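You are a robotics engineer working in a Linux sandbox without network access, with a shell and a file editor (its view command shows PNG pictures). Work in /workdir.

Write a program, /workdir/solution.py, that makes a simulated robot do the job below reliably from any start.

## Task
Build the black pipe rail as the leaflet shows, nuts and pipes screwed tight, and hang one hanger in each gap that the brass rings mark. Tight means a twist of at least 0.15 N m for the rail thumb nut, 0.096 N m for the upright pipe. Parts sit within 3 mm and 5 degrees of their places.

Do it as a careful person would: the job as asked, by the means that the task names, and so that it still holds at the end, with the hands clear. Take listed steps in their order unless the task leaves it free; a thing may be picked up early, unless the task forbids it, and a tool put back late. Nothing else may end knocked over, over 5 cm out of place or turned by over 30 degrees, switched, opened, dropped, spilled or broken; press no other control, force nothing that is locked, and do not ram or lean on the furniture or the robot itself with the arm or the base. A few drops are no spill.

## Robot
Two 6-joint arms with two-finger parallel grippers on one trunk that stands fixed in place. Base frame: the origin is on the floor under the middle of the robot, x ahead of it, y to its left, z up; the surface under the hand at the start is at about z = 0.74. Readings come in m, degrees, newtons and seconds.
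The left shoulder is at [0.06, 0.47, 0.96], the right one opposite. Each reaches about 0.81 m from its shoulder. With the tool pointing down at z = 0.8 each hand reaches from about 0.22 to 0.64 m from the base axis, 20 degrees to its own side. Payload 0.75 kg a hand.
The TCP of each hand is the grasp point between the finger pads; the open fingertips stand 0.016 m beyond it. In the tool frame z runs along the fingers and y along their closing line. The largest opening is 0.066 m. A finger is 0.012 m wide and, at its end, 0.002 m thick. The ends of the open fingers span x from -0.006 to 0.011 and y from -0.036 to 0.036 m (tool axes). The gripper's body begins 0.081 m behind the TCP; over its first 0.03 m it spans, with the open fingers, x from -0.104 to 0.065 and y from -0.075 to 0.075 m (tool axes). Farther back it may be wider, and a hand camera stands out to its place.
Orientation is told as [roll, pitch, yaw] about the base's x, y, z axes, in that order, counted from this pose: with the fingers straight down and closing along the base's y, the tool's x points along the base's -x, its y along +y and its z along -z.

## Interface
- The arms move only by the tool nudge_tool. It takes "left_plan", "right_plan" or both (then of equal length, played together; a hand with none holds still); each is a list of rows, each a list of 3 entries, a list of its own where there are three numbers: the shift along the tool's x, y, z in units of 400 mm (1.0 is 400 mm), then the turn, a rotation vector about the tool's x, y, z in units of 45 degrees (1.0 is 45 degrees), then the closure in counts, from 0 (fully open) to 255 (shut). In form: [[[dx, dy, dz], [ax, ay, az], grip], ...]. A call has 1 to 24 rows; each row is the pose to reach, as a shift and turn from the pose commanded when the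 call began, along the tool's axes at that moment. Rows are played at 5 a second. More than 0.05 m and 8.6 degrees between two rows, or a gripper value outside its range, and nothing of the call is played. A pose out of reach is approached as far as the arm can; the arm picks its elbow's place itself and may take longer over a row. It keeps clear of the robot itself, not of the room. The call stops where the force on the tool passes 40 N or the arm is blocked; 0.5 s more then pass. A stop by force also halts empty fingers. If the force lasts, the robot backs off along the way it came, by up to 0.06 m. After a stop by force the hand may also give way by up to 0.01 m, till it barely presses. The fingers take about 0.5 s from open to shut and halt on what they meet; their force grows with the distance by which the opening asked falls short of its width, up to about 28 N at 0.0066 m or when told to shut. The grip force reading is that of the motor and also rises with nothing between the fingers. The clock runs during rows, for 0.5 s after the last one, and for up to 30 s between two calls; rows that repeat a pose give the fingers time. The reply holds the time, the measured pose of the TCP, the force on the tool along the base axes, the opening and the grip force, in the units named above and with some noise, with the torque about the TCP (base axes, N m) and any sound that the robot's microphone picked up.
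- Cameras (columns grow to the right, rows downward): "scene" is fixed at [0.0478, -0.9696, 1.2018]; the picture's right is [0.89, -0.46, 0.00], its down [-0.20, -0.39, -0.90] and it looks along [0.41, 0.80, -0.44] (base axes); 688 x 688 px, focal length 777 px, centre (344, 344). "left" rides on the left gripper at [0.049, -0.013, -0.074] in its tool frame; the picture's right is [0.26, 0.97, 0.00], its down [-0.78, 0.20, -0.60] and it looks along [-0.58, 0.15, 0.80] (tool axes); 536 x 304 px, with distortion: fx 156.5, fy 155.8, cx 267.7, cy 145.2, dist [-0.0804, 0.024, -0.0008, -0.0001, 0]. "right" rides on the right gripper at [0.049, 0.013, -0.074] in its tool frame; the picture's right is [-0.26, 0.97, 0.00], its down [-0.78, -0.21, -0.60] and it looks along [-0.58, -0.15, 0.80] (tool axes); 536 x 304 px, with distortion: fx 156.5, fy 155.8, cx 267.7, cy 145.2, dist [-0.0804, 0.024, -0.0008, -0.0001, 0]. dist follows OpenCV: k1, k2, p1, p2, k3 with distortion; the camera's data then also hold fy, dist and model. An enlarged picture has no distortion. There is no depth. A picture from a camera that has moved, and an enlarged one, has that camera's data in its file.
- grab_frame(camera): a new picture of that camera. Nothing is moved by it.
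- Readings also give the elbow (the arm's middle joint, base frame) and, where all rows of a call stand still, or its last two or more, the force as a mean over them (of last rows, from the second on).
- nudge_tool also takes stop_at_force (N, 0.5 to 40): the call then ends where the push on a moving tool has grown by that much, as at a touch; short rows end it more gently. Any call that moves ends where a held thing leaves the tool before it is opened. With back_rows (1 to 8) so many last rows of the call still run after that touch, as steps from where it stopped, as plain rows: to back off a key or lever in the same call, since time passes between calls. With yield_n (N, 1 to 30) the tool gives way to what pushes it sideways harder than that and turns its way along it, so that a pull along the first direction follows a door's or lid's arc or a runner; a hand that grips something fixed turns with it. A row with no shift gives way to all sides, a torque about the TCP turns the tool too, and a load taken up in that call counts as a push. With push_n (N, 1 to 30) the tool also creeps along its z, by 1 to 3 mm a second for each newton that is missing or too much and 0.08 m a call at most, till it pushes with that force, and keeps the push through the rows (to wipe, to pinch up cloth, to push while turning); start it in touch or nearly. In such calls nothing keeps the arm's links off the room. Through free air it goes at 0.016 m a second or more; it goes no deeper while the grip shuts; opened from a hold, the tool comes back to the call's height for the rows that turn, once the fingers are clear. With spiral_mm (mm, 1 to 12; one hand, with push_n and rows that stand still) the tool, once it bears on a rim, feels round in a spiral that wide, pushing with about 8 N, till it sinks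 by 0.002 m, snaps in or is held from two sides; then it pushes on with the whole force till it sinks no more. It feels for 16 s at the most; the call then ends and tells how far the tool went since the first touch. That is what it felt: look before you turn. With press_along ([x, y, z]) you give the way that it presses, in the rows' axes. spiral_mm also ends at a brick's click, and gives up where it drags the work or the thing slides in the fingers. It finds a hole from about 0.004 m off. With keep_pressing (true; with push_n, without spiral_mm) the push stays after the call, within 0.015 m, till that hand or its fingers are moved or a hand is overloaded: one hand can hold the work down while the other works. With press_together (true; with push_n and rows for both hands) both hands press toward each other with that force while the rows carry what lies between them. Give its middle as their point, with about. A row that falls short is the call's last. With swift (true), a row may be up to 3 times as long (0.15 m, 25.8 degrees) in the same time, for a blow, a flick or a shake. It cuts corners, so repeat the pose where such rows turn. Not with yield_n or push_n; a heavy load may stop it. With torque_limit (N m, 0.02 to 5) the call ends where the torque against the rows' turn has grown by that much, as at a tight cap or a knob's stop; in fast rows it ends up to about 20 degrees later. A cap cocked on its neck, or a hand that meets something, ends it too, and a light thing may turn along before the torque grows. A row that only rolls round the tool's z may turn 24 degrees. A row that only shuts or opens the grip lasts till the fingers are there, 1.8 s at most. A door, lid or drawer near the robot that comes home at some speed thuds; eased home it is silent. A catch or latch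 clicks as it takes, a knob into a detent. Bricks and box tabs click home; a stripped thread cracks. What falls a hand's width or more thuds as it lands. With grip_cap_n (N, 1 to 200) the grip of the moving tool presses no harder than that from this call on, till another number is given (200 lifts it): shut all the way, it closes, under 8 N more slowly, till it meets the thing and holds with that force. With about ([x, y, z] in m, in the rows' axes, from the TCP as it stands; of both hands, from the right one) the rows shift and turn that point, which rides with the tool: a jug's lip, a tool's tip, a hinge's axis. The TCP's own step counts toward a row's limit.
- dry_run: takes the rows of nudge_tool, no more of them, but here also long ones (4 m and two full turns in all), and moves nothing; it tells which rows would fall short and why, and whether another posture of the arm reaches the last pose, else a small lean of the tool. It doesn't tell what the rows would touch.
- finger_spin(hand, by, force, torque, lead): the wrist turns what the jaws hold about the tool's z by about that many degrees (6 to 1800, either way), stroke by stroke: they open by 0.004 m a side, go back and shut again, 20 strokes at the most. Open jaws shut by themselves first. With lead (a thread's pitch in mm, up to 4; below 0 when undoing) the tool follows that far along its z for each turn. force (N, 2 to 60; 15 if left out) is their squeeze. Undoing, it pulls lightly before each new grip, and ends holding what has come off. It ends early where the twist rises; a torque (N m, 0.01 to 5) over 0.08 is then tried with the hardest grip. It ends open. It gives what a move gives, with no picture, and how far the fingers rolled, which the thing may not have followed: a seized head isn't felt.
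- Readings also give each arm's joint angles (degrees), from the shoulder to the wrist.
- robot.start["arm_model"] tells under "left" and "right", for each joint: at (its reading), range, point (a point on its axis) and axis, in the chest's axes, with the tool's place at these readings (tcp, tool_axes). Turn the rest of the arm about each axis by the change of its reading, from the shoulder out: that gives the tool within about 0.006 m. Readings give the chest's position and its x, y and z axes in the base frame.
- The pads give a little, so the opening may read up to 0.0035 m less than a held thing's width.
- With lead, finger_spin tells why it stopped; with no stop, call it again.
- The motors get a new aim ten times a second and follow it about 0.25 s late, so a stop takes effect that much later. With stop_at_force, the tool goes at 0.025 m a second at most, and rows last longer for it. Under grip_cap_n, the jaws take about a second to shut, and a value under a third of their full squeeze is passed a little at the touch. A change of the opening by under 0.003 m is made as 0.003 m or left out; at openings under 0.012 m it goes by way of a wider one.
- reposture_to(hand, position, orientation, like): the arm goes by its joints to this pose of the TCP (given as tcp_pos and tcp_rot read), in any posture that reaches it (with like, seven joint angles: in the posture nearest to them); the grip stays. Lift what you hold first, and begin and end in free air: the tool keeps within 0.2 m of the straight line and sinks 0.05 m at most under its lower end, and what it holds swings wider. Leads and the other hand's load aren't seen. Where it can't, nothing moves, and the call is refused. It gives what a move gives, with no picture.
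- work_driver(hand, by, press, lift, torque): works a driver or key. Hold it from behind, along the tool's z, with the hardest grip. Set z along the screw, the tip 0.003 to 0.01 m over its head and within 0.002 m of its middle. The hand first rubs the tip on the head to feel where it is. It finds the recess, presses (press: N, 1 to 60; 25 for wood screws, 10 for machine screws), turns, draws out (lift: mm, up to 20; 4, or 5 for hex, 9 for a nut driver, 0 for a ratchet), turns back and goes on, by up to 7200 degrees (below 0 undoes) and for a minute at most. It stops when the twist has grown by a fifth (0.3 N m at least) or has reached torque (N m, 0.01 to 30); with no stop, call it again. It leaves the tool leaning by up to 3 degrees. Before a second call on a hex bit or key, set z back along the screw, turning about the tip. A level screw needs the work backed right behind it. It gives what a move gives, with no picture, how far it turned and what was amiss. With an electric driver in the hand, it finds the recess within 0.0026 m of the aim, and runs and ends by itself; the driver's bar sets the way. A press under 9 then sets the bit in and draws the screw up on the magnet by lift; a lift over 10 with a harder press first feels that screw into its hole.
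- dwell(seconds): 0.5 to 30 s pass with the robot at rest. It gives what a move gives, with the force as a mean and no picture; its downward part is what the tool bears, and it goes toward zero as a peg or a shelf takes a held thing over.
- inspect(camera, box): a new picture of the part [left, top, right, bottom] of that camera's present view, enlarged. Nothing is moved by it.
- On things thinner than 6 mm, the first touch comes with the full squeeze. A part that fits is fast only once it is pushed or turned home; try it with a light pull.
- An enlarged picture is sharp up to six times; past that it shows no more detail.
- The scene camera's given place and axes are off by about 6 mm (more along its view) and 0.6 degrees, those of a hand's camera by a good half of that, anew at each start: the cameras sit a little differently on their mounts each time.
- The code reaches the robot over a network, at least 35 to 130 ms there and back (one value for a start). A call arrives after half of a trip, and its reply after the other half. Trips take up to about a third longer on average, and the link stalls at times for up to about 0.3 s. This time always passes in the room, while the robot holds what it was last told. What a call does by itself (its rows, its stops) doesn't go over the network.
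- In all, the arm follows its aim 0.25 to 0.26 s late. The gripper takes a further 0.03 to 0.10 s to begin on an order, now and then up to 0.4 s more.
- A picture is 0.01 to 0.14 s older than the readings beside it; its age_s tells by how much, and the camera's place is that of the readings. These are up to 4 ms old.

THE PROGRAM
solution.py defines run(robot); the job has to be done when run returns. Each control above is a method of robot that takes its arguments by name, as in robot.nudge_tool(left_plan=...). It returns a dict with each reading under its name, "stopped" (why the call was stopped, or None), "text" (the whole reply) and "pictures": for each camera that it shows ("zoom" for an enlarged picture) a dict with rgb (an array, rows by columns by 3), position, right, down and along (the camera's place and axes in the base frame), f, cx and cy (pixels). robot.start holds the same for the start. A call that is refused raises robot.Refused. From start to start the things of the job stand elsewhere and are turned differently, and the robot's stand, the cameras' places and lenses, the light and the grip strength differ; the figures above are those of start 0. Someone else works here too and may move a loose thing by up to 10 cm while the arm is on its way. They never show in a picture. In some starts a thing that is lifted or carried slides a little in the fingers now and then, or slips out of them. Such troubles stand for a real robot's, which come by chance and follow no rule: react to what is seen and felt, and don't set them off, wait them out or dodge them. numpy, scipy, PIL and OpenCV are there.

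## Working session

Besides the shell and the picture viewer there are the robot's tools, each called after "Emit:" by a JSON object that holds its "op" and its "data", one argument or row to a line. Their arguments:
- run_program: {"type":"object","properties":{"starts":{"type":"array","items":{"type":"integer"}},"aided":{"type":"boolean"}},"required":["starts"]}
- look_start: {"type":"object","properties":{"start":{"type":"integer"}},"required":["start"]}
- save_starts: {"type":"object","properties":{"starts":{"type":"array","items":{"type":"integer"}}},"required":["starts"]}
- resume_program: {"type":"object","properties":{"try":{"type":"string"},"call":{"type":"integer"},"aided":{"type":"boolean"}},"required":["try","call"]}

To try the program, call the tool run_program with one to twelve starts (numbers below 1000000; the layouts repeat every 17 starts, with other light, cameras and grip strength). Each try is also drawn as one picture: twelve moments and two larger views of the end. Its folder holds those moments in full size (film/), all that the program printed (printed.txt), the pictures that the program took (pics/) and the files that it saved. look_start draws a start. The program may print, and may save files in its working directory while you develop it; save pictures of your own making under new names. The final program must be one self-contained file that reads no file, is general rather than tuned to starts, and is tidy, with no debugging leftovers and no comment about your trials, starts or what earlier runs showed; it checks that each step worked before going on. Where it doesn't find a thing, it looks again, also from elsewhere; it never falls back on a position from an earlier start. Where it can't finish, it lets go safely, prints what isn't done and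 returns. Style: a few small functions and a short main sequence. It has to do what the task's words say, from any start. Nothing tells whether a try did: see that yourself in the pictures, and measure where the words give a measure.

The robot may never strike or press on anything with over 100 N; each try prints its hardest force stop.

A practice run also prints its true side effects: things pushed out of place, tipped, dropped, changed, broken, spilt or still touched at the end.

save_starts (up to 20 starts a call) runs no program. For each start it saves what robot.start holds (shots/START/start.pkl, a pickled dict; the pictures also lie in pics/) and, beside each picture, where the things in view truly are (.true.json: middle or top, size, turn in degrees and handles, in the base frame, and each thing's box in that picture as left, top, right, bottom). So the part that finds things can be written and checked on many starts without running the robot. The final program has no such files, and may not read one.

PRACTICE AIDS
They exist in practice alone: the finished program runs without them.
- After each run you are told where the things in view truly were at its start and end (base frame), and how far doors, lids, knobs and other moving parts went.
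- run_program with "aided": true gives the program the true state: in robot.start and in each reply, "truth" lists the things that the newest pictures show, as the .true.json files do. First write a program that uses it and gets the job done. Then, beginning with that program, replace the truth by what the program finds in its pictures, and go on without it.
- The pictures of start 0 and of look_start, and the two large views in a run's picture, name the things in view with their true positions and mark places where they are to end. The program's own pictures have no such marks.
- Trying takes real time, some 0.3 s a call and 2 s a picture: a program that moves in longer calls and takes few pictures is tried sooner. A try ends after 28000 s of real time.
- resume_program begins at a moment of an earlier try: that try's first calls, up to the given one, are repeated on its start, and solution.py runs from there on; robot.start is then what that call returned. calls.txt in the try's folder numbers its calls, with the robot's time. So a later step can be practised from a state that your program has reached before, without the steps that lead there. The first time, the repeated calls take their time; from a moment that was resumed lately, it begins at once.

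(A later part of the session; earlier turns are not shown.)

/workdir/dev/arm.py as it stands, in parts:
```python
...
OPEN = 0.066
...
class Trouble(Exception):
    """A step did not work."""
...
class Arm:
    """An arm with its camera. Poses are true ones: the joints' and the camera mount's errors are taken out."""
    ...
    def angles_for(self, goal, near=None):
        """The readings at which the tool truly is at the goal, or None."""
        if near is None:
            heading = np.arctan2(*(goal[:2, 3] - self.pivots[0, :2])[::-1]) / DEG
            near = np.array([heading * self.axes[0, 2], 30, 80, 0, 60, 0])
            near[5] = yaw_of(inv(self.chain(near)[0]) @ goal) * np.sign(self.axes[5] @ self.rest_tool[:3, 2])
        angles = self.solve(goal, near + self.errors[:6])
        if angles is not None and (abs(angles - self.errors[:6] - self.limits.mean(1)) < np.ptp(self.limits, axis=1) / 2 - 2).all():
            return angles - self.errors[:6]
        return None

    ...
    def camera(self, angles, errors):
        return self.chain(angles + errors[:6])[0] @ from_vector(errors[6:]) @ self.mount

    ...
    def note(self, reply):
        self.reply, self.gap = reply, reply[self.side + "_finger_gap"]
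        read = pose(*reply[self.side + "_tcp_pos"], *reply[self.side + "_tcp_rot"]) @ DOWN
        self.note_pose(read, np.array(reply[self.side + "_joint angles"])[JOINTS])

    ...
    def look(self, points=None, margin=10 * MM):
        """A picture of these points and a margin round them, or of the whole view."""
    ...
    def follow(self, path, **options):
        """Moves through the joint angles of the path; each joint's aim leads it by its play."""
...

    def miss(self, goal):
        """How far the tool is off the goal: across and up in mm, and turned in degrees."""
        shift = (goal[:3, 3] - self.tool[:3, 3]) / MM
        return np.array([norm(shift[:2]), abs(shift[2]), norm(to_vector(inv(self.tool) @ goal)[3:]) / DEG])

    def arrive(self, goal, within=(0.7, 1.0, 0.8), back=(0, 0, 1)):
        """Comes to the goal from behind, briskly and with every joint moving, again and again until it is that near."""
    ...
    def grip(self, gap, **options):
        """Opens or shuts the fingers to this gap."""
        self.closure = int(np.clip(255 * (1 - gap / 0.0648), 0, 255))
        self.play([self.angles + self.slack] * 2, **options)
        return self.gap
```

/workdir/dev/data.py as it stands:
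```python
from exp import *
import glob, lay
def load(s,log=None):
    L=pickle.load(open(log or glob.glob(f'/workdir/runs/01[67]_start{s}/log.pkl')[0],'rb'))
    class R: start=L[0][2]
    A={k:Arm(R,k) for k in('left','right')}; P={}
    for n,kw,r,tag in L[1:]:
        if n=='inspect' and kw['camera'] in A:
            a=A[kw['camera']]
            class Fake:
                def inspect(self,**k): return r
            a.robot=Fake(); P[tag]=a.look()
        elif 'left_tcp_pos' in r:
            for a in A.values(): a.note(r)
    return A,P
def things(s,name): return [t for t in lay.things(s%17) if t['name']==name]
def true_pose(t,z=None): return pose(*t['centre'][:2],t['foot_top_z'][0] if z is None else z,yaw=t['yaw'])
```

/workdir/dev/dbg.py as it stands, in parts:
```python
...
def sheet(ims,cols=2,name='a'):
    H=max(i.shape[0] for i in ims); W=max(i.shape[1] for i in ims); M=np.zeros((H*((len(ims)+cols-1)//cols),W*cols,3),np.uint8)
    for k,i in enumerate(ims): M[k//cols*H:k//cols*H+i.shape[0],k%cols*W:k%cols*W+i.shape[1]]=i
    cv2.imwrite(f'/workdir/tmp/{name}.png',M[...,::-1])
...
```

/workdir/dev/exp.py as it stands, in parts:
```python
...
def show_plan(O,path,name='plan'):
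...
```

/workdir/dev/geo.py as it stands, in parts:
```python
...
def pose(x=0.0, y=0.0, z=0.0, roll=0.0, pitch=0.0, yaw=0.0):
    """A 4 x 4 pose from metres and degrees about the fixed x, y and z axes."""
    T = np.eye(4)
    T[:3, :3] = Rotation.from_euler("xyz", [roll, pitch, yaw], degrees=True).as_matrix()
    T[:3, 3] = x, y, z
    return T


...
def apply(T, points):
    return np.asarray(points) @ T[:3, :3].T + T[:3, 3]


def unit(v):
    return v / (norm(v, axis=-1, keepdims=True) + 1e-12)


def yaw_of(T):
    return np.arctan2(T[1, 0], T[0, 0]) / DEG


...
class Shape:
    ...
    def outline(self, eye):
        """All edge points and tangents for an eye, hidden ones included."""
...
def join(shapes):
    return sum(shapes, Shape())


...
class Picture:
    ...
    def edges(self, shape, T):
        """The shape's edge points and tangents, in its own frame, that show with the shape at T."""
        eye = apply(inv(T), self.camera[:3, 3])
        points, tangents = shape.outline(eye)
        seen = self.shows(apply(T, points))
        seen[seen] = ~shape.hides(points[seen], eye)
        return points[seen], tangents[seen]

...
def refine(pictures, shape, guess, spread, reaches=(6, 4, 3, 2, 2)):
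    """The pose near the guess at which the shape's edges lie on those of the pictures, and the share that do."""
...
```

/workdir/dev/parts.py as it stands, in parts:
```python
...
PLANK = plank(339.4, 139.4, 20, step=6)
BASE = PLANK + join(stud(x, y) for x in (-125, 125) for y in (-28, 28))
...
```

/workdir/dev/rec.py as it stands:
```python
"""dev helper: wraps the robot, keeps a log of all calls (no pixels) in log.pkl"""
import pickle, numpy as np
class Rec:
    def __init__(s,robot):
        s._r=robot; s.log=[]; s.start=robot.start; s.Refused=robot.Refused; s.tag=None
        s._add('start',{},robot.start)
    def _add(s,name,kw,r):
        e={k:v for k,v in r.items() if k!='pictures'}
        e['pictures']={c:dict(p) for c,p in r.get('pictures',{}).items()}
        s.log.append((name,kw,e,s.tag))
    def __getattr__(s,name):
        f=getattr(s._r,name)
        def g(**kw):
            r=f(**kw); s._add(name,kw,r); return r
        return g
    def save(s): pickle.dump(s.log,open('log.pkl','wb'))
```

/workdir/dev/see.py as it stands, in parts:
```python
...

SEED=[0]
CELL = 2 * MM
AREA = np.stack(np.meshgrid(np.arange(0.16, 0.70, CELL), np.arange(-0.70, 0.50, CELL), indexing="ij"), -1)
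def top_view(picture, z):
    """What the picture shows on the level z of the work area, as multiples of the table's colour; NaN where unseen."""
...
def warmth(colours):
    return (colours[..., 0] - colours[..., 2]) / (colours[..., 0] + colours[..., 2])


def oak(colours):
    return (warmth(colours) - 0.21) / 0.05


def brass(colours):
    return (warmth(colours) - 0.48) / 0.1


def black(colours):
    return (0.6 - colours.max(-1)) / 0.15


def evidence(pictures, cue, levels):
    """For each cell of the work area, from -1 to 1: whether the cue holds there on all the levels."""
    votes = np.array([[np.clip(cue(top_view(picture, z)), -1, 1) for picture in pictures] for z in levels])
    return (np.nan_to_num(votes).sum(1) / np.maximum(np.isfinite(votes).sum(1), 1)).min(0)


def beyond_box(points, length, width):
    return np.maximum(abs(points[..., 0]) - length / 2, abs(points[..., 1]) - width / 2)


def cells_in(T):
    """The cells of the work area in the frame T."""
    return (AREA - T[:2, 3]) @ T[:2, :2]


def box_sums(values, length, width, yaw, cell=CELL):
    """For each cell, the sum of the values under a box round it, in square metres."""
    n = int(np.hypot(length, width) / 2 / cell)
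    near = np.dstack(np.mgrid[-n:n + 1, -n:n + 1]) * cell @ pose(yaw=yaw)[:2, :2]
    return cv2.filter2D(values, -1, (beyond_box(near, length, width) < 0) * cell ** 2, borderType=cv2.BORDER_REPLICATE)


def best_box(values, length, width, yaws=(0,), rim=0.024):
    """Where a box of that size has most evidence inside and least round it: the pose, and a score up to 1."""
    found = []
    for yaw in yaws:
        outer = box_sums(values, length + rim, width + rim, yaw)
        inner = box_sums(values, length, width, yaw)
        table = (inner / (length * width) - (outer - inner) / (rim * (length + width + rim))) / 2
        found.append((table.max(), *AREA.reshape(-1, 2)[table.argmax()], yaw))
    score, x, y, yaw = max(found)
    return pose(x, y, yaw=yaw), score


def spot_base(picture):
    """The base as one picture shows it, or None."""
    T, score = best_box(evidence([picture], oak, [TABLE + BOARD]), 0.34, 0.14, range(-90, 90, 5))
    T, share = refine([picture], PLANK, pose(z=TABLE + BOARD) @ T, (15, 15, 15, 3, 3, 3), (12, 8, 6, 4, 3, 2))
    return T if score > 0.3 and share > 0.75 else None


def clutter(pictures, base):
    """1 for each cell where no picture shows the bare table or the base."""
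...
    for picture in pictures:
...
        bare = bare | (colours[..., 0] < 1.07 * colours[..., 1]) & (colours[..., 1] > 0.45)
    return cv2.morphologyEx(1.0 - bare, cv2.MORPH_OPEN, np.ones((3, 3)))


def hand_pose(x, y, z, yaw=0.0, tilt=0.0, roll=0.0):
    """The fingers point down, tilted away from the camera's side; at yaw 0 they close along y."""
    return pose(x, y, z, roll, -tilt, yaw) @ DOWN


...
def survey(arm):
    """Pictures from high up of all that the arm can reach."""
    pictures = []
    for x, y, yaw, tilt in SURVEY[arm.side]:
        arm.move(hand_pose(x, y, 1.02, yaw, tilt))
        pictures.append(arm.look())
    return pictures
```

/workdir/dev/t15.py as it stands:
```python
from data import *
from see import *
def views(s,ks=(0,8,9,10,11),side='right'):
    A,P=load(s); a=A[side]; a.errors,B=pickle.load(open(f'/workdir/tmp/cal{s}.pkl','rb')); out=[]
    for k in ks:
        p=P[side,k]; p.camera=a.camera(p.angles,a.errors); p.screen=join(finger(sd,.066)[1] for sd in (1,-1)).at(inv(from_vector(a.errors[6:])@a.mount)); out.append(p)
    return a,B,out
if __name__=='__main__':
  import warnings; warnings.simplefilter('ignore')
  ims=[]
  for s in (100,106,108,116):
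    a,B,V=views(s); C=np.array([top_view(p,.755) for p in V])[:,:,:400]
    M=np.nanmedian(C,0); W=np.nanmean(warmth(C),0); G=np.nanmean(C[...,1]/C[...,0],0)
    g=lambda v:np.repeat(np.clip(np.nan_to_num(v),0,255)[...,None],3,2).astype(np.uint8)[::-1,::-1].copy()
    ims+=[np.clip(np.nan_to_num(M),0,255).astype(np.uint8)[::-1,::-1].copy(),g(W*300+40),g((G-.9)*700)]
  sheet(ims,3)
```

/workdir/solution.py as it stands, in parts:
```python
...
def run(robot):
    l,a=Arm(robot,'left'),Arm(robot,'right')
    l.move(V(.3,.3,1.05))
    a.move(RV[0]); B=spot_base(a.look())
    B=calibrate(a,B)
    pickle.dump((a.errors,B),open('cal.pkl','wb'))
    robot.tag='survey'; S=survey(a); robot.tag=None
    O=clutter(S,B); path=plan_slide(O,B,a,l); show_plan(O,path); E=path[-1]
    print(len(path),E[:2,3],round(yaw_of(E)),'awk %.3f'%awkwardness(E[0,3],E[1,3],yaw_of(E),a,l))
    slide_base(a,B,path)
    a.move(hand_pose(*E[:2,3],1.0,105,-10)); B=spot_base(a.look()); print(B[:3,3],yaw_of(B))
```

View /workdir/runs/019_start123/film.png

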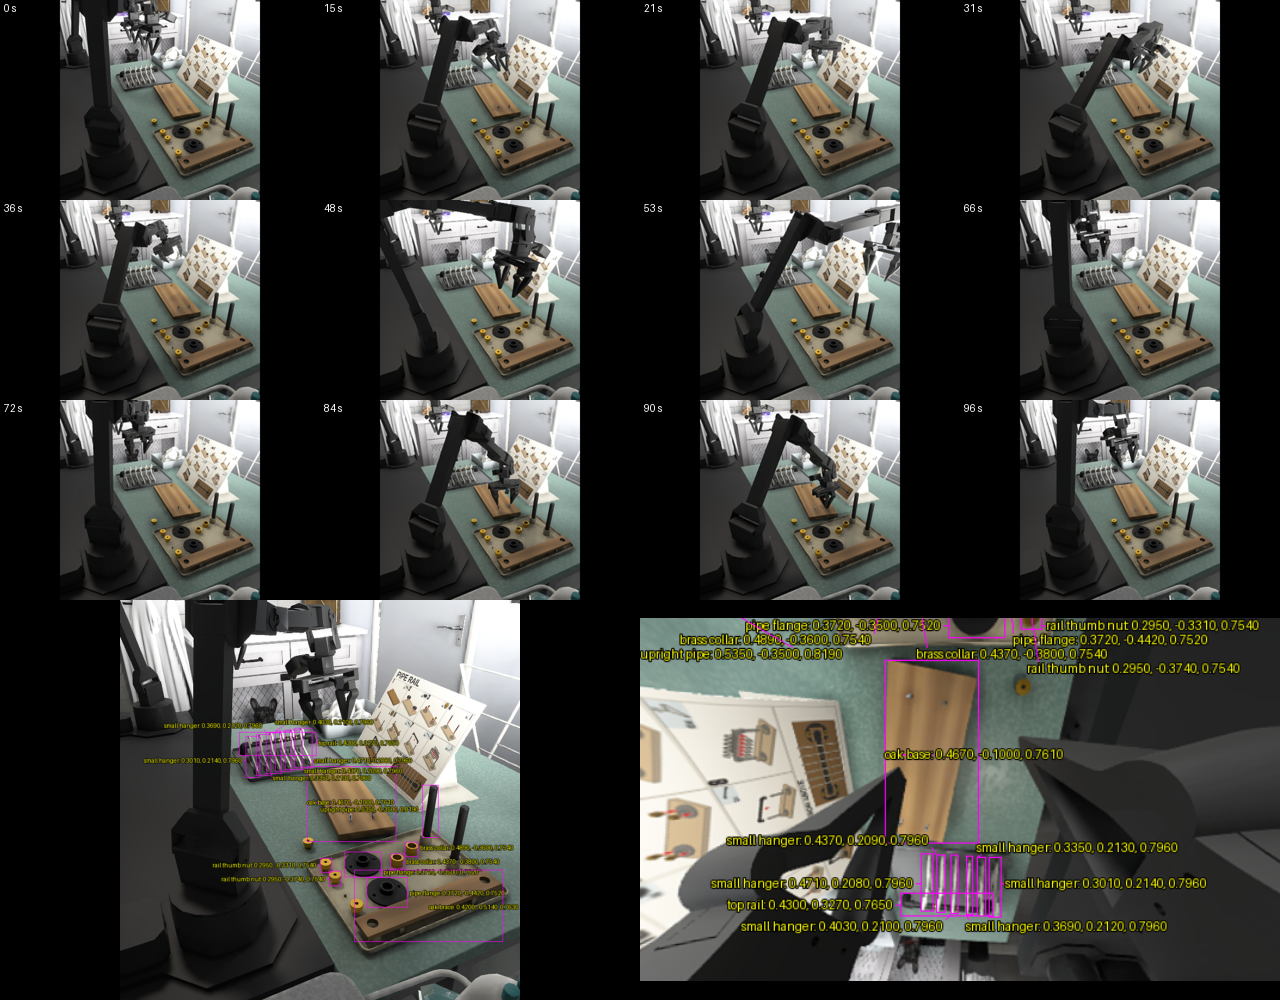

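```bash
cd /workdir; cd dev; cat > drag.py <<'E'
from see import *

# ---------------------------------------------------------------- sliding the base to where both arms reach it

STUDS = np.array([(x, y, 0) for x in (-POST, POST) for y in (-STUD, STUD)])


def turned(vectors, yaw):
    c, s = np.cos(yaw * DEG), np.sin(yaw * DEG)
    return np.stack([vectors[..., 0] * c - vectors[..., 1] * s, vectors[..., 0] * s + vectors[..., 1] * c], -1)


def overreach(places, right, left):
    """By how many metres the arms would have to overreach with the base at these places: rows of x, y and yaw."""
    yaw = (places[:, 2] + 90) % 180 - 90

    def point(*offset):
        return places[:, :2] + turned(np.array(offset), yaw)
    over = [norm(point(x, 0) - right.pivots[0, :2], axis=1) - 0.54 for x in (POST, -POST)]
    over += [norm(point(x, 0.213) - left.pivots[0, :2], axis=1) - 0.55 for x in (0.081, -0.081)]
    return np.maximum(over + [0.26 - point(-POST, 0)[:, 0], (abs(yaw - 10) - 15) * 0.003], 0).sum(0)


def trailed(places, studs, pulls):
    """Where the base comes to lie when these studs are moved by the pulls."""
    lever = turned(STUDS[studs], places[:, 2])
    swing = lever[:, 0] * pulls[:, 1] - lever[:, 1] * pulls[:, 0]
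    yaw = places[:, 2] + swing / (0.145 ** 2 + POST ** 2 + STUD ** 2) / DEG
    return np.c_[places[:, :2] + lever + pulls - turned(STUDS[studs], yaw), yaw]


def plan_slide(obstacles, base, right, left):
    """Pulls, each a stud and its shift, that bring the base within reach of both arms and brush few things on the way."""
    brushed = np.array([box_sums(obstacles, 0.34, 0.14, yaw) + 0.1 * box_sums(obstacles, 0.37, 0.17, yaw)
                        for yaw in range(0, 180, 4)], np.float32)

    def toll(places):
        i, j = np.clip((places[:, :2] - AREA[0, 0]) / CELL + 0.5, 0, np.array(obstacles.shape) - 1).astype(int).T
        return 1 + 3e4 * brushed[np.round(places[:, 2] / 4).astype(int) % 45, i, j]
    moves = np.array([(stud, *turned(np.array([0.016, 0]), way)) for stud in range(4) for way in range(0, 360, 30)])
    places, spent, plans = np.array([[*base[:2, 3], yaw_of(base)]]), np.zeros(1), np.zeros((1, 0), int)
    best = (np.inf, [])
    for _ in range(40):
        total = spent + 2e4 * overreach(places, right, left) + 5 * toll(places)
        best = min(best, (total.min(), list(plans[total.argmin()])))
        kept = np.argsort(total)[:2500]
        before, move = np.repeat(kept, len(moves)), np.tile(np.arange(len(moves)), len(kept))
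        studs = moves[move, 0].astype(int)
        places = trailed(places[before], studs, moves[move, 1:])
        stretch = norm(places[:, :2] + turned(STUDS[studs], places[:, 2]) - right.pivots[0, :2], axis=1)
        last = moves[plans[before, -1]] if plans.size else moves[move] - (1, 0, 0)
        change = np.where(last[:, 0] == studs, 100 * norm(last - moves[move], axis=1), 25)
        spent = spent[before] + toll(places) + change + 1e4 * (stretch > 0.655)
        order = np.argsort(spent)
        cells = np.round(np.c_[places / (0.008, 0.008, 4), studs][order]) @ (1, 1e3, 1e6, 1e9)
        kept = order[np.unique(cells, return_index=True)[1]]
        places, spent, plans = places[kept], spent[kept], np.c_[plans[before[kept]], move[kept]]
    return moves[best[1]]
E
cat > t16.py <<'E'
from data import *
from drag import *
import time,sys
def survey_data(run):
    L=pickle.load(open(run+'/log.pkl','rb'))
    class R: start=L[0][2]
    a,l=Arm(R,'right'),Arm(R,'left'); a.errors,B=pickle.load(open(run+'/cal.pkl','rb'))[:2]; V=[]
    for n,kw,r,tag in L[1:]:
        if n=='inspect' and tag=='survey':
            class Fake:
                def inspect(self,**k): return r
            a.robot=Fake(); V.append(a.look())
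        elif 'left_tcp_pos' in r: a.note(r)
    return a,l,B,V
def sim(B,plan):
    P=[np.array([[*B[:2,3],yaw_of(B)]])]
    for m in plan: P.append(trailed(P[-1],m[:1].astype(int),m[None,1:]))
    return [pose(*p[0,:2],.761,yaw=p[0,2]) for p in P],P[-1]
if __name__=='__main__':
  ims=[]
  for run in sys.argv[1:]:
    a,l,B,V=survey_data(run); t=time.time()
    O=clutter(V,B); plan=plan_slide(O,B,a,l); path,E=sim(B,plan)
    im=show_plan(O,path,None); cv2.putText(im,run[-3:],(3,14),0,.5,(255,0,255)); ims.append(im)
    print(run[-3:],''.join(str(int(m[0])) for m in plan),E,'awk %.3f'%overreach(E,a,l)[0],'%.1fs'%(time.time()-t))
  sheet(ims,4)
E
sed -i '/g=(apply(T,\[-.125/d' exp.py
rm -f ../tmp/a.png; python t16.py ../runs/019_start*
```

```text
119 000000002222222222200000000 [[   0.38   -0.17 -167.74]] awk 0.009 2.3s
123 1111111111222222222222221 [[ 0.38 -0.19 17.19]] awk 0.002 2.2s
126 11111111110000000222222221111111 [[ 0.41 -0.17 17.15]] awk 0.040 2.2s
```

View /workdir/tmp/a.png

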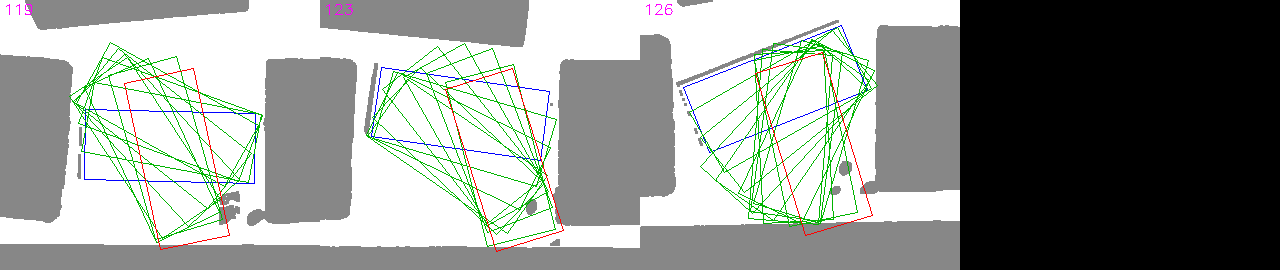

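```bash
cd /workdir/dev; python - <<'E'
s=open('arm.py').read()
s=s.replace('''    def miss(self, goal):''','''    def drawn_in(self, T):
        """The pose, moved toward the shoulder as far as is needed to reach it."""
        wrist = apply(T, [0, 0, -0.2]) - self.pivots[1]
        over = max(norm(wrist[:2]) - np.sqrt(0.595 ** 2 - wrist[2] ** 2), 0)
        return pose(*-over * unit(wrist[:2])) @ T

    def travel(self, goal, height):
        """Goes up to that height, across, and down to the goal."""
        for T in (self.tool, goal):
            if T[2, 3] < height - 5 * MM:
                self.move(self.drawn_in(pose(z=height - T[2, 3]) @ T))
        self.move(goal)

    def heading(self, point):
        return np.arctan2(*(point[:2] - self.pivots[0, :2])[::-1]) / DEG

    def miss(self, goal):''')
s=s.replace('''            heading = np.arctan2(*(goal[:2, 3] - self.pivots[0, :2])[::-1]) / DEG
            near = np.array([heading * self.axes[0, 2], 30, 80, 0, 60, 0])''','''            near = np.array([self.heading(goal[:3, 3]) * self.axes[0, 2], 30, 80, 0, 60, 0])''')
open('arm.py','w').write(s)
s=open('see.py').read()
s=s.replace('''    return cv2.morphologyEx(1.0 - bare, cv2.MORPH_OPEN, np.ones((3, 3)))
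''','''    edge = np.argmax(bare[:, abs(AREA[0, :, 1] + 0.15) < 0.15].mean(1) > 0.5)
    bare[:edge + 2] = (AREA[:edge + 2, :, 0] > max(AREA[edge, 0, 0] - 0.04, 0.2))
    return cv2.morphologyEx(1.0 - bare, cv2.MORPH_OPEN, np.ones((5, 5)))
''')
s=s.replace("        arm.move(hand_pose(x, y, 1.02, yaw, tilt))\n","        arm.travel(hand_pose(x, y, 1.02, yaw, tilt), 1.02)\n")
s+='''

def find_base(arm, guess):
    """Looks for the base from above, first where it was; its x axis points away from the robot."""
    for x, y, yaw in [(*guess[:2, 3], (yaw_of(guess) + 145) % 180 - 40), (0.38, -0.14, 0), (0.42, -0.16, 105), (0.4, -0.3, 105)]:
        arm.travel(arm.drawn_in(hand_pose(x, y, 1.02, yaw, -5)), 1.02)
        T = spot_base(arm.look())
        if T is not None:
            T = pose(*T[:2, 3], guess[2, 3], yaw=(yaw_of(T) + 90) % 180 - 90)
            return refine([arm.look(apply(T, PLANK.edges[:, 0]))], BASE, T, (8, 8, 0.5, 0.05, 0.05, 3), (12, 8, 6, 4, 3, 2))[0]
    raise Trouble("the base is not to be seen")
'''
open('see.py','w').write(s)
s=open('drag.py').read()
s+='''

def pull_stud(arm, start, shifts):
    """Takes the stud that stands at start and moves it by the shifts."""
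    points = start + np.cumsum(np.pad(shifts, ((1, 0), (0, 1))), axis=0)
    stretch = norm(points[:, :2] - arm.pivots[0, :2], axis=1).max()
    tilt = np.arcsin(np.clip((stretch - 0.53) / 0.21, 0, 0.6)) / DEG
    holds = [hand_pose(x, y, z + 13 * MM, arm.heading(start), tilt) @ pose(-3 * MM, 0, -10 * MM) for x, y, z in points]
    arm.grip(0.04)
    arm.travel(pose(z=0.04) @ holds[0], 0.96)
    arm.arrive(holds[0], (2, 2, 3))
    if 3 * MM < arm.grip(0) < 8 * MM:
        print('stop',arm.follow([arm.angles_for(hold, arm.angles) for hold in holds[1:]]),arm.miss(holds[-1]),arm.reply['right_force'],tilt)
    arm.grip(0.04)
    arm.move(arm.drawn_in(pose(z=0.04) @ arm.tool))
    arm.grip(OPEN)
'''
open('drag.py','w').write(s)
E
cat > find.py <<'E'
from drag import *


def candidates(pictures, cue, levels, size, yaws=(0,), count=8):
    """The places at which something of that size and colour lies, the surest first."""
    values, found = evidence(pictures, cue, levels), []
    for _ in range(count):
        T, score = best_box(values, *size, yaws)
        if score < 0.3:
            break
        found.append((T,score))
        values[beyond_box(cells_in(T), *size) < 6 * MM] = -1
    return found
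E
cat > t18.py <<'E'
from t15 import *
from find import *
from t16 import survey_data
import sys
def rep(s,V):
    print(s)
    for name,cue,lv,size,yaws in (('brass',brass,[.755],(.02,.02),(0,)),('flange',black,[.749],(.066,.066),(0,)),('pipe',black,[.79,.83,.87],(.014,.014),(0,)),('brace',oak,[.768],(.296,.044),range(-90,90,5))):
        print('  ',name,' '.join('(%d,%d)%.2f'%(T[0,3]*1e3,T[1,3]*1e3,sc) for T,sc in candidates(V,cue,lv,size,yaws)))
for run in sorted(glob.glob('../runs/019_*')): rep(run,survey_data(run)[3])
for s in (104,106,108,116): rep(s,views(s)[2])
E
python t18.py
```

```text
../runs/019_start119
   brass (292,-511)0.65 (468,-459)0.36 (292,-383)0.36 (432,-395)0.32
   flange (368,-493)0.78 (370,-403)0.70 (274,326)0.35 (346,308)0.39 (484,280)0.35 (698,270)0.33 (418,310)0.33 (310,-688)0.32
   pipe (540,-491)0.46 (520,-493)0.45 (350,150)0.44 (598,450)0.44 (602,470)0.53 (608,490)0.53 (208,-625)0.44 (188,-625)0.49
   brace (416,-565)0.62 (454,-141)0.44 (406,-137)0.47 (358,-137)0.75 (678,-137)0.35 (470,-319)0.30
../runs/019_start123
   brass (288,-461)0.71 (288,-375)0.58 (484,-359)0.49 (288,-245)0.47 (432,-379)0.47 (288,-333)0.44
   flange (366,-443)0.79 (366,-353)0.71 (556,-641)0.48 (484,-639)0.63 (412,-639)0.59 (628,-643)0.57 (340,-639)0.50 (268,-639)0.48
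   pipe (528,-353)0.63 (534,-441)0.53 (332,-465)0.53 (594,498)0.42 (574,498)0.64 (260,-605)0.39 (280,-601)0.52 (240,-605)0.48
   brace (410,-521)0.55 (520,-91)0.42 (470,-85)0.49 (416,-129)0.76 (386,-255)0.30
../runs/019_start126
   brass (354,-411)0.53 (318,-213)0.52 (354,-369)0.49 (550,-401)0.40 (362,-229)0.36
   flange (432,-345)0.77 (430,-439)0.74 (572,370)0.46 (334,-635)0.33 (406,-633)0.46 (478,-631)0.40 (550,-631)0.38 (622,-633)0.44
   pipe (594,-437)0.64 (590,-349)0.60 (238,-679)0.58 (614,-433)0.46 (610,-343)0.45 (258,-681)0.43 (280,-683)0.44 (300,-683)0.47
   brace (476,-509)0.64 (554,-55)0.44 (506,-69)0.50 (462,-93)0.82 (570,-235)0.38
104
   brass (344,-421)0.69 (348,-491)0.66 (348,-273)0.57 (328,-337)0.53 (536,-401)0.49 (506,-453)0.44
   flange (420,-397)0.74 (420,-489)0.72 (230,-327)0.37 (226,-399)0.48 (228,-471)0.41 (228,-543)0.33 (228,-255)0.31 (228,-183)0.32
   pipe (584,-397)0.72 (584,-487)0.67 (604,-399)0.51 (586,-643)0.45 (612,-643)0.46 (632,-643)0.51 (610,-663)0.49 (630,-663)0.43
   brace (538,-165)0.45 (490,-179)0.49 (442,-193)0.78 (452,-7)0.40 (466,-563)0.39
106
   brass (288,-461)0.66 (288,-375)0.51 (484,-361)0.50 (288,-333)0.49 (430,-379)0.42 (288,-245)0.34
   flange (364,-351)0.77 (364,-441)0.74 (554,338)0.43
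   pipe (178,-671)0.64 (528,-441)0.58 (178,-645)0.56 (178,-692)0.55 (198,-681)0.57 (526,-351)0.55 (198,-645)0.50 (546,-351)0.43
   brace (516,-95)0.46 (468,-79)0.52 (418,-75)0.75 (410,-517)0.44 (414,-253)0.33
108
   brass (338,-517)0.64 (338,-473)0.61 (338,-387)0.59 (338,-429)0.59 (536,-441)0.47 (504,-497)0.34
   flange (414,-403)0.76 (414,-495)0.68 (236,-319)0.41 (232,-391)0.43 (236,-247)0.38 (238,-175)0.45 (234,-463)0.37 (238,-103)0.36
   pipe (578,-405)0.66 (578,-495)0.63 (598,-409)0.54 (256,-199)0.53 (256,-179)0.59 (256,-219)0.54 (258,-159)0.46 (238,-261)0.43
   brace (452,-113)0.43 (498,-133)0.50 (544,-153)0.82 (396,-279)0.40 (460,-565)0.39
116
   brass (304,-453)0.59 (304,-409)0.58 (300,-323)0.48 (268,-213)0.45 (490,-343)0.42 (456,-415)0.39
   flange (378,-337)0.73 (382,-429)0.56
   pipe (544,-425)0.61 (540,-335)0.56 (276,-683)0.44 (256,-679)0.60 (236,-677)0.59 (216,-675)0.56 (196,-673)0.52 (176,-667)0.62
   brace (430,-499)0.49 (422,-73)0.44 (472,-69)0.48 (522,-65)0.80 (430,-249)0.37
```

```bash
cd /workdir/dev; python - <<'E'
s=open('see.py').read()
a=s.index("def oak("); b=s.index("def beyond_box")
s=s[:a]+'''def oak(colours):
    return np.clip((warmth(colours) - 0.21) / 0.05, -1, 1)


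def brass(colours):
    return np.maximum(warmth(colours), 0.25) / 0.15


def black(colours):
    return np.clip((0.6 - colours.max(-1)) / 0.15, -1, 1)


def bare(colours):
    return (colours[..., 0] < 1.07 * colours[..., 1]) & (colours[..., 1] > 0.45)


def evidence(pictures, cue, levels):
    """For each cell of the work area, how well the cue holds there on all the levels; steep views count most."""
    votes = np.array([[cue(top_view(picture, z)) for picture in pictures] for z in levels])
    slant = np.array([norm(AREA - picture.camera[:2, 3], axis=-1) for picture in pictures])
    weights = np.isfinite(votes) / (1 + (slant / 0.15) ** 4)
    return ((np.nan_to_num(votes) * weights).sum(1) / (weights.sum(1) + 1e-6)).min(0)


'''+s[b:]
s=s.replace('''    bare = beyond_box(cells_in(base), 0.352, 0.152) < 0
    for picture in pictures:
        colours = top_view(picture, TABLE + 3 * MM)
        bare = bare | (colours[..., 0] < 1.07 * colours[..., 1]) & (colours[..., 1] > 0.45)
    edge = np.argmax(bare[:, abs(AREA[0, :, 1] + 0.15) < 0.15].mean(1) > 0.5)
    bare[:edge + 2] = (AREA[:edge + 2, :, 0] > max(AREA[edge, 0, 0] - 0.04, 0.2))
    return cv2.morphologyEx(1.0 - bare, cv2.MORPH_OPEN, np.ones((5, 5)))
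''','''    free = bare_table(pictures) | (beyond_box(cells_in(base), 0.352, 0.152) < 0)
    edge = np.argmax(free[:, abs(AREA[0, :, 1] + 0.15) < 0.15].mean(1) > 0.5)
    free[:edge + 2] = AREA[:edge + 2, :, 0] > max(AREA[edge, 0, 0] - 0.04, 0.2)
    return cv2.morphologyEx(1.0 - free, cv2.MORPH_OPEN, np.ones((5, 5)))
''')
s=s.replace('''def clutter(pictures, base):''','''def bare_table(pictures):
    return np.any([bare(top_view(picture, TABLE + 3 * MM)) for picture in pictures], axis=0)


def clutter(pictures, base):''')
s=s.replace('''def best_box(values, length, width, yaws=(0,), rim=0.024):
    """Where a box of that size has most evidence inside and least round it: the pose, and a score up to 1."""
    found = []
    for yaw in yaws:
        outer = box_sums(values, length + rim, width + rim, yaw)
        inner = box_sums(values, length, width, yaw)
        table = (inner / (length * width) - (outer - inner) / (rim * (length + width + rim))) / 2
        found.append((table.max(), *AREA.reshape(-1, 2)[table.argmax()], yaw))
    score, x, y, yaw = max(found)
    return pose(x, y, yaw=yaw), score
''','''def boxes(values, length, width, yaws=(0,), where=True, rim=0.024):
    """Yields the poses at which a box of that size has much more evidence inside than round it, the surest first."""
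    ones, table = np.ones_like(values), []
    for yaw in yaws:
        inner, outer = (box_sums(values, length + more, width + more, yaw) for more in (0, rim))
        table.append((inner / (length * width) - (outer - inner) / (rim * (length + width + rim))) * where)
    table = np.array(table)
    while table.max() > 0.6:
        k, i, j = np.unravel_index(table.argmax(), table.shape)
        T = pose(*AREA[i, j], yaw=yaws[k]); LAST[0]=table.max()
        yield T
        table[:, beyond_box(cells_in(T), length, width) < width / 2] = 0
''')
s=s.replace('''    T, score = best_box(evidence([picture], oak, [TABLE + BOARD]), 0.34, 0.14, range(-90, 90, 5))
    T, share = refine([picture], PLANK, pose(z=TABLE + BOARD) @ T, (15, 15, 15, 3, 3, 3), (12, 8, 6, 4, 3, 2))
    return T if score > 0.3 and share > 0.75 else None
''','''    for T in boxes(evidence([picture], oak, [TABLE + BOARD]), 0.34, 0.14, range(-90, 90, 5)):
        T, share = refine([picture], PLANK, pose(z=TABLE + BOARD) @ T, (15, 15, 15, 3, 3, 3), (12, 8, 6, 4, 3, 2))
        if share > 0.75:
            return T
    return None
''').replace("SEED=[0]","SEED=[0]; LAST=[0]")
s=s.replace('''    n = int(np.hypot(length, width) / 2 / cell)
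    near = np.dstack(np.mgrid[-n:n + 1, -n:n + 1]) * cell @ pose(yaw=yaw)[:2, :2]
    return cv2.filter2D(values, -1, (beyond_box(near, length, width) < 0) * cell ** 2, borderType=cv2.BORDER_REPLICATE)''','''    n = int(np.hypot(length, width) / 2 / CELL)
    near = np.dstack(np.mgrid[-n:n + 1, -n:n + 1]) * CELL @ pose(yaw=yaw)[:2, :2]
    box = np.clip(0.5 - beyond_box(near, length, width) / CELL, 0, 1)
    return cv2.filter2D(values, -1, box * length * width / box.sum(), borderType=cv2.BORDER_REPLICATE)''').replace("def box_sums(values, length, width, yaw, cell=CELL):","def box_sums(values, length, width, yaw):").replace("    ones, table = np.ones_like(values), []\n","    table = []\n")
s=s.replace('''def clutter(pictures, base):''','''def tabletop(pictures):
    """The cells within the table's outline."""
    green = cv2.morphologyEx(bare_table(pictures).astype(np.uint8), cv2.MORPH_OPEN, np.ones((7, 7)))
    return cv2.fillConvexPoly(green, cv2.convexHull(cv2.findNonZero(green)), 1) > 0


def clutter(pictures, base):''')
open('see.py','w').write(s)
E
cat > t18.py <<'E'
from t15 import *
from drag import *
from t16 import survey_data
import sys
def rep(s,V,B):
    print(s); W=tabletop(V)&(norm(AREA-(.06,-.47),axis=-1)<.62); off=beyond_box(cells_in(B),.34,.14)>0
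    for name,cue,lv,size,yaws in (('brass',brass,[.755],(.02,.02),(0,)),('flange',black,[.749],(.066,.066),(0,)),('pipe',black,[.79,.83,.87],(.014,.014),(0,)),('brace',oak,[.768],(.296,.044),range(-90,90,5))):
        print('  ',name,' '.join('(%d,%d)%.2f'%(T[0,3]*1e3,T[1,3]*1e3,LAST[0]) for T in boxes(evidence(V,cue,lv),*size,yaws,W&(off|(name!='brace')))))
for run in sorted(glob.glob('../runs/019_*')): d=survey_data(run); rep(run,d[3],d[2])
for s in (102,104,106,108,116): d=views(s); rep(s,d[2],d[1])
E
python t18.py
```

```text
../runs/019_start119
   brass (292,-511)1.68 (292,-383)1.05 (468,-459)1.01 (266,-329)0.91 (434,-397)0.89
   flange (368,-493)1.56 (370,-403)1.42
   pipe (208,-625)1.03 (332,-483)0.84 (368,-647)0.73 (332,-501)0.72 (438,-337)0.69 (374,-335)0.69 (208,-481)0.69 (214,-185)0.68 (348,-503)0.67 (208,-467)0.67 (424,-337)0.67 (238,-213)0.66 (210,-279)0.66 (208,-495)0.64 (214,0)0.64 (544,-489)0.64 (214,-143)0.64 (208,-453)0.63 (214,-163)0.63 (214,-129)0.62 (214,-115)0.61 (214,-83)0.61 (214,-13)0.60 (214,-31)0.60 (214,-69)0.60
   brace (416,-567)1.42
../runs/019_start123
   brass (288,-461)1.73 (288,-243)1.62 (288,-375)1.53 (484,-361)1.37 (430,-381)1.32 (288,-333)1.29
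   flange (366,-443)1.58 (366,-353)1.49
   pipe (530,-353)1.37 (332,-465)1.03 (534,-441)0.99 (544,-355)0.88 (590,-607)0.85 (366,-341)0.76 (332,80)0.72 (206,-473)0.71 (274,-601)0.70 (604,-607)0.70 (206,-487)0.68 (206,-459)0.68 (260,-605)0.67 (370,-355)0.67 (206,-283)0.67 (618,-607)0.66 (332,-605)0.65 (396,-459)0.65 (310,82)0.64 (206,-445)0.64 (234,-213)0.63 (206,-501)0.63 (364,-605)0.62 (210,-111)0.62 (458,-299)0.62 (210,-125)0.61 (210,-183)0.61 (210,-139)0.61 (346,-605)0.61 (442,-297)0.61 (210,-97)0.60 (206,-431)0.60
   brace (412,-519)1.25
../runs/019_start126
   brass (318,-213)1.50 (354,-411)1.43 (354,-369)1.37 (548,-403)0.98 (364,-231)0.88
   flange (432,-345)1.54 (430,-439)1.49
   pipe (588,-347)1.33 (596,-437)1.24 (602,-347)0.98 (610,-437)0.81 (276,-211)0.80 (296,-601)0.74 (276,-227)0.73 (346,-601)0.69 (248,4)0.65 (438,-455)0.64
   brace (476,-509)1.41
102
   brass (292,-511)2.05 (268,-327)1.68 (294,-383)1.33 (468,-459)1.23 (274,-275)1.22 (434,-395)1.17 (280,-555)0.74 (282,-585)0.63
   flange (370,-401)1.55 (368,-493)1.52
   pipe (538,-491)1.28 (532,-401)1.23 (528,-647)1.02 (438,-647)1.00 (600,-649)1.00 (492,-647)0.98 (474,-647)0.98 (514,-647)0.97 (454,-647)0.96 (418,-647)0.94 (240,-645)0.91 (636,-649)0.90 (366,-647)0.90 (524,-493)0.89 (404,-647)0.88 (422,-343)0.87 (280,-645)0.86 (390,-343)0.84 (208,-613)0.83 (622,-649)0.83 (294,-645)0.82 (312,-645)0.82 (566,-647)0.77 (254,-645)0.77 (210,-403)0.77 (328,-645)0.76 (334,-483)0.74 (226,-645)0.73 (404,-343)0.72 (650,-649)0.72 (352,-341)0.72 (436,-343)0.71 (352,-645)0.71 (208,-433)0.71 (212,-597)0.70 (342,-371)0.70 (380,-645)0.65 (376,-341)0.65 (264,-347)0.65 (450,-343)0.64 (344,-393)0.64 (402,-507)0.62 (210,-389)0.61 (546,-405)0.61 (210,-417)0.61 (208,-519)0.61 (334,-341)0.60
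   brace (414,-571)1.00 (280,-453)0.77
104
   brass (348,-491)1.86 (344,-421)1.85 (346,-273)1.66 (536,-401)1.40 (504,-453)1.27 (328,-337)1.02
   flange (420,-397)1.56 (420,-489)1.54
   pipe (584,-397)1.42 (580,-487)1.34 (598,-399)1.31 (596,-485)1.16 (536,-643)0.96 (466,-339)0.93 (522,-643)0.89 (636,-643)0.89 (586,-643)0.87 (462,-643)0.86 (486,-643)0.86 (440,-643)0.85 (508,-643)0.84 (622,-643)0.84 (430,-339)0.82 (652,-643)0.80 (426,-643)0.79 (412,-643)0.78 (388,-339)0.77 (416,-339)0.76 (608,-643)0.75 (380,-479)0.73 (402,-339)0.68 (562,-643)0.68 (372,-643)0.67 (480,-337)0.67 (382,-507)0.65 (424,-395)0.65 (398,-643)0.64 (452,-339)0.62 (340,-337)0.62 (424,-365)0.61
   brace (466,-567)1.08
106
   brass (288,-461)1.73 (288,-331)1.40 (484,-361)1.33 (288,-375)1.25 (430,-381)1.09 (288,-245)1.04 (310,66)0.62
   flange (364,-443)1.56 (364,-351)1.55
   pipe (528,-441)1.07 (528,-351)0.98 (204,-415)0.87 (542,-351)0.84 (204,-429)0.78 (664,-605)0.74 (204,-401)0.74 (420,-603)0.68 (446,-603)0.66 (586,-605)0.66 (204,-443)0.66 (328,-449)0.65 (370,-603)0.65 (284,-513)0.65 (330,-365)0.65 (384,-603)0.64 (330,-335)0.64 (462,-603)0.64 (404,-603)0.63 (638,-605)0.60 (610,-605)0.60 (268,-603)0.60 (478,-603)0.60
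   brace (412,-517)1.12
108
   brass (340,-517)1.61 (338,-473)1.56 (338,-385)1.50 (338,-429)1.48 (534,-441)1.35 (504,-497)1.11
   flange (414,-405)1.58 (416,-497)1.49
   pipe (576,-495)1.32 (594,-409)1.30 (578,-405)1.30 (590,-495)1.09 (542,-651)0.88 (518,-651)0.83 (454,-345)0.82 (650,-655)0.73 (598,-653)0.73 (406,-345)0.73 (504,-649)0.72 (490,-649)0.71 (614,-653)0.71 (392,-345)0.70 (420,-345)0.70 (630,-653)0.70 (476,-345)0.69 (376,-485)0.69 (476,-649)0.67 (440,-345)0.66 (462,-649)0.65 (286,-513)0.64 (448,-649)0.62 (398,-395)0.62 (286,-473)0.60
   brace (462,-573)1.16 (330,-489)0.63
116
   brass (306,-451)1.59 (304,-409)1.52 (302,-323)1.35 (268,-213)1.32 (456,-413)1.27 (488,-343)1.06
   flange (378,-339)1.54 (382,-429)1.32
   pipe (544,-425)1.21 (540,-335)1.05 (554,-333)0.89 (208,-345)0.87 (208,-359)0.76 (342,-353)0.74 (342,-325)0.73 (208,-331)0.72 (560,-599)0.66 (514,-599)0.65 (490,-599)0.65 (302,-475)0.65 (476,-599)0.65 (538,-599)0.65 (576,-599)0.64 (462,-599)0.64 (594,-601)0.63 (620,-601)0.63 (400,-597)0.63 (654,-601)0.63 (638,-601)0.63 (260,-303)0.63 (386,-597)0.63 (448,-599)0.62 (416,-597)0.62 (208,-373)0.60 (266,-505)0.60 (434,-599)0.60
   brace (432,-503)1.19
```

```bash
cd /workdir/dev; cat > t19.py <<'E'
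from t16 import *
a,l,B,V=survey_data(sys.argv[1]); ims=[]
for p in V: ims.append(np.clip(np.nan_to_num(top_view(p,.755))*140,0,255).astype(np.uint8)[::-1,::-1][:,170:].copy())
g=lambda v:np.repeat(np.clip(np.nan_to_num(v),0,255)[...,None],3,2).astype(np.uint8)[::-1,::-1][:,170:].copy()
ims+=[g(evidence(V,brass,[.755])*50),g(evidence(V,black,[.79,.83,.87])*127+127)]
sheet(ims,3)
E
rm -f ../tmp/a.png; python t19.py ../runs/019_start119
```

```text
(no output)
```

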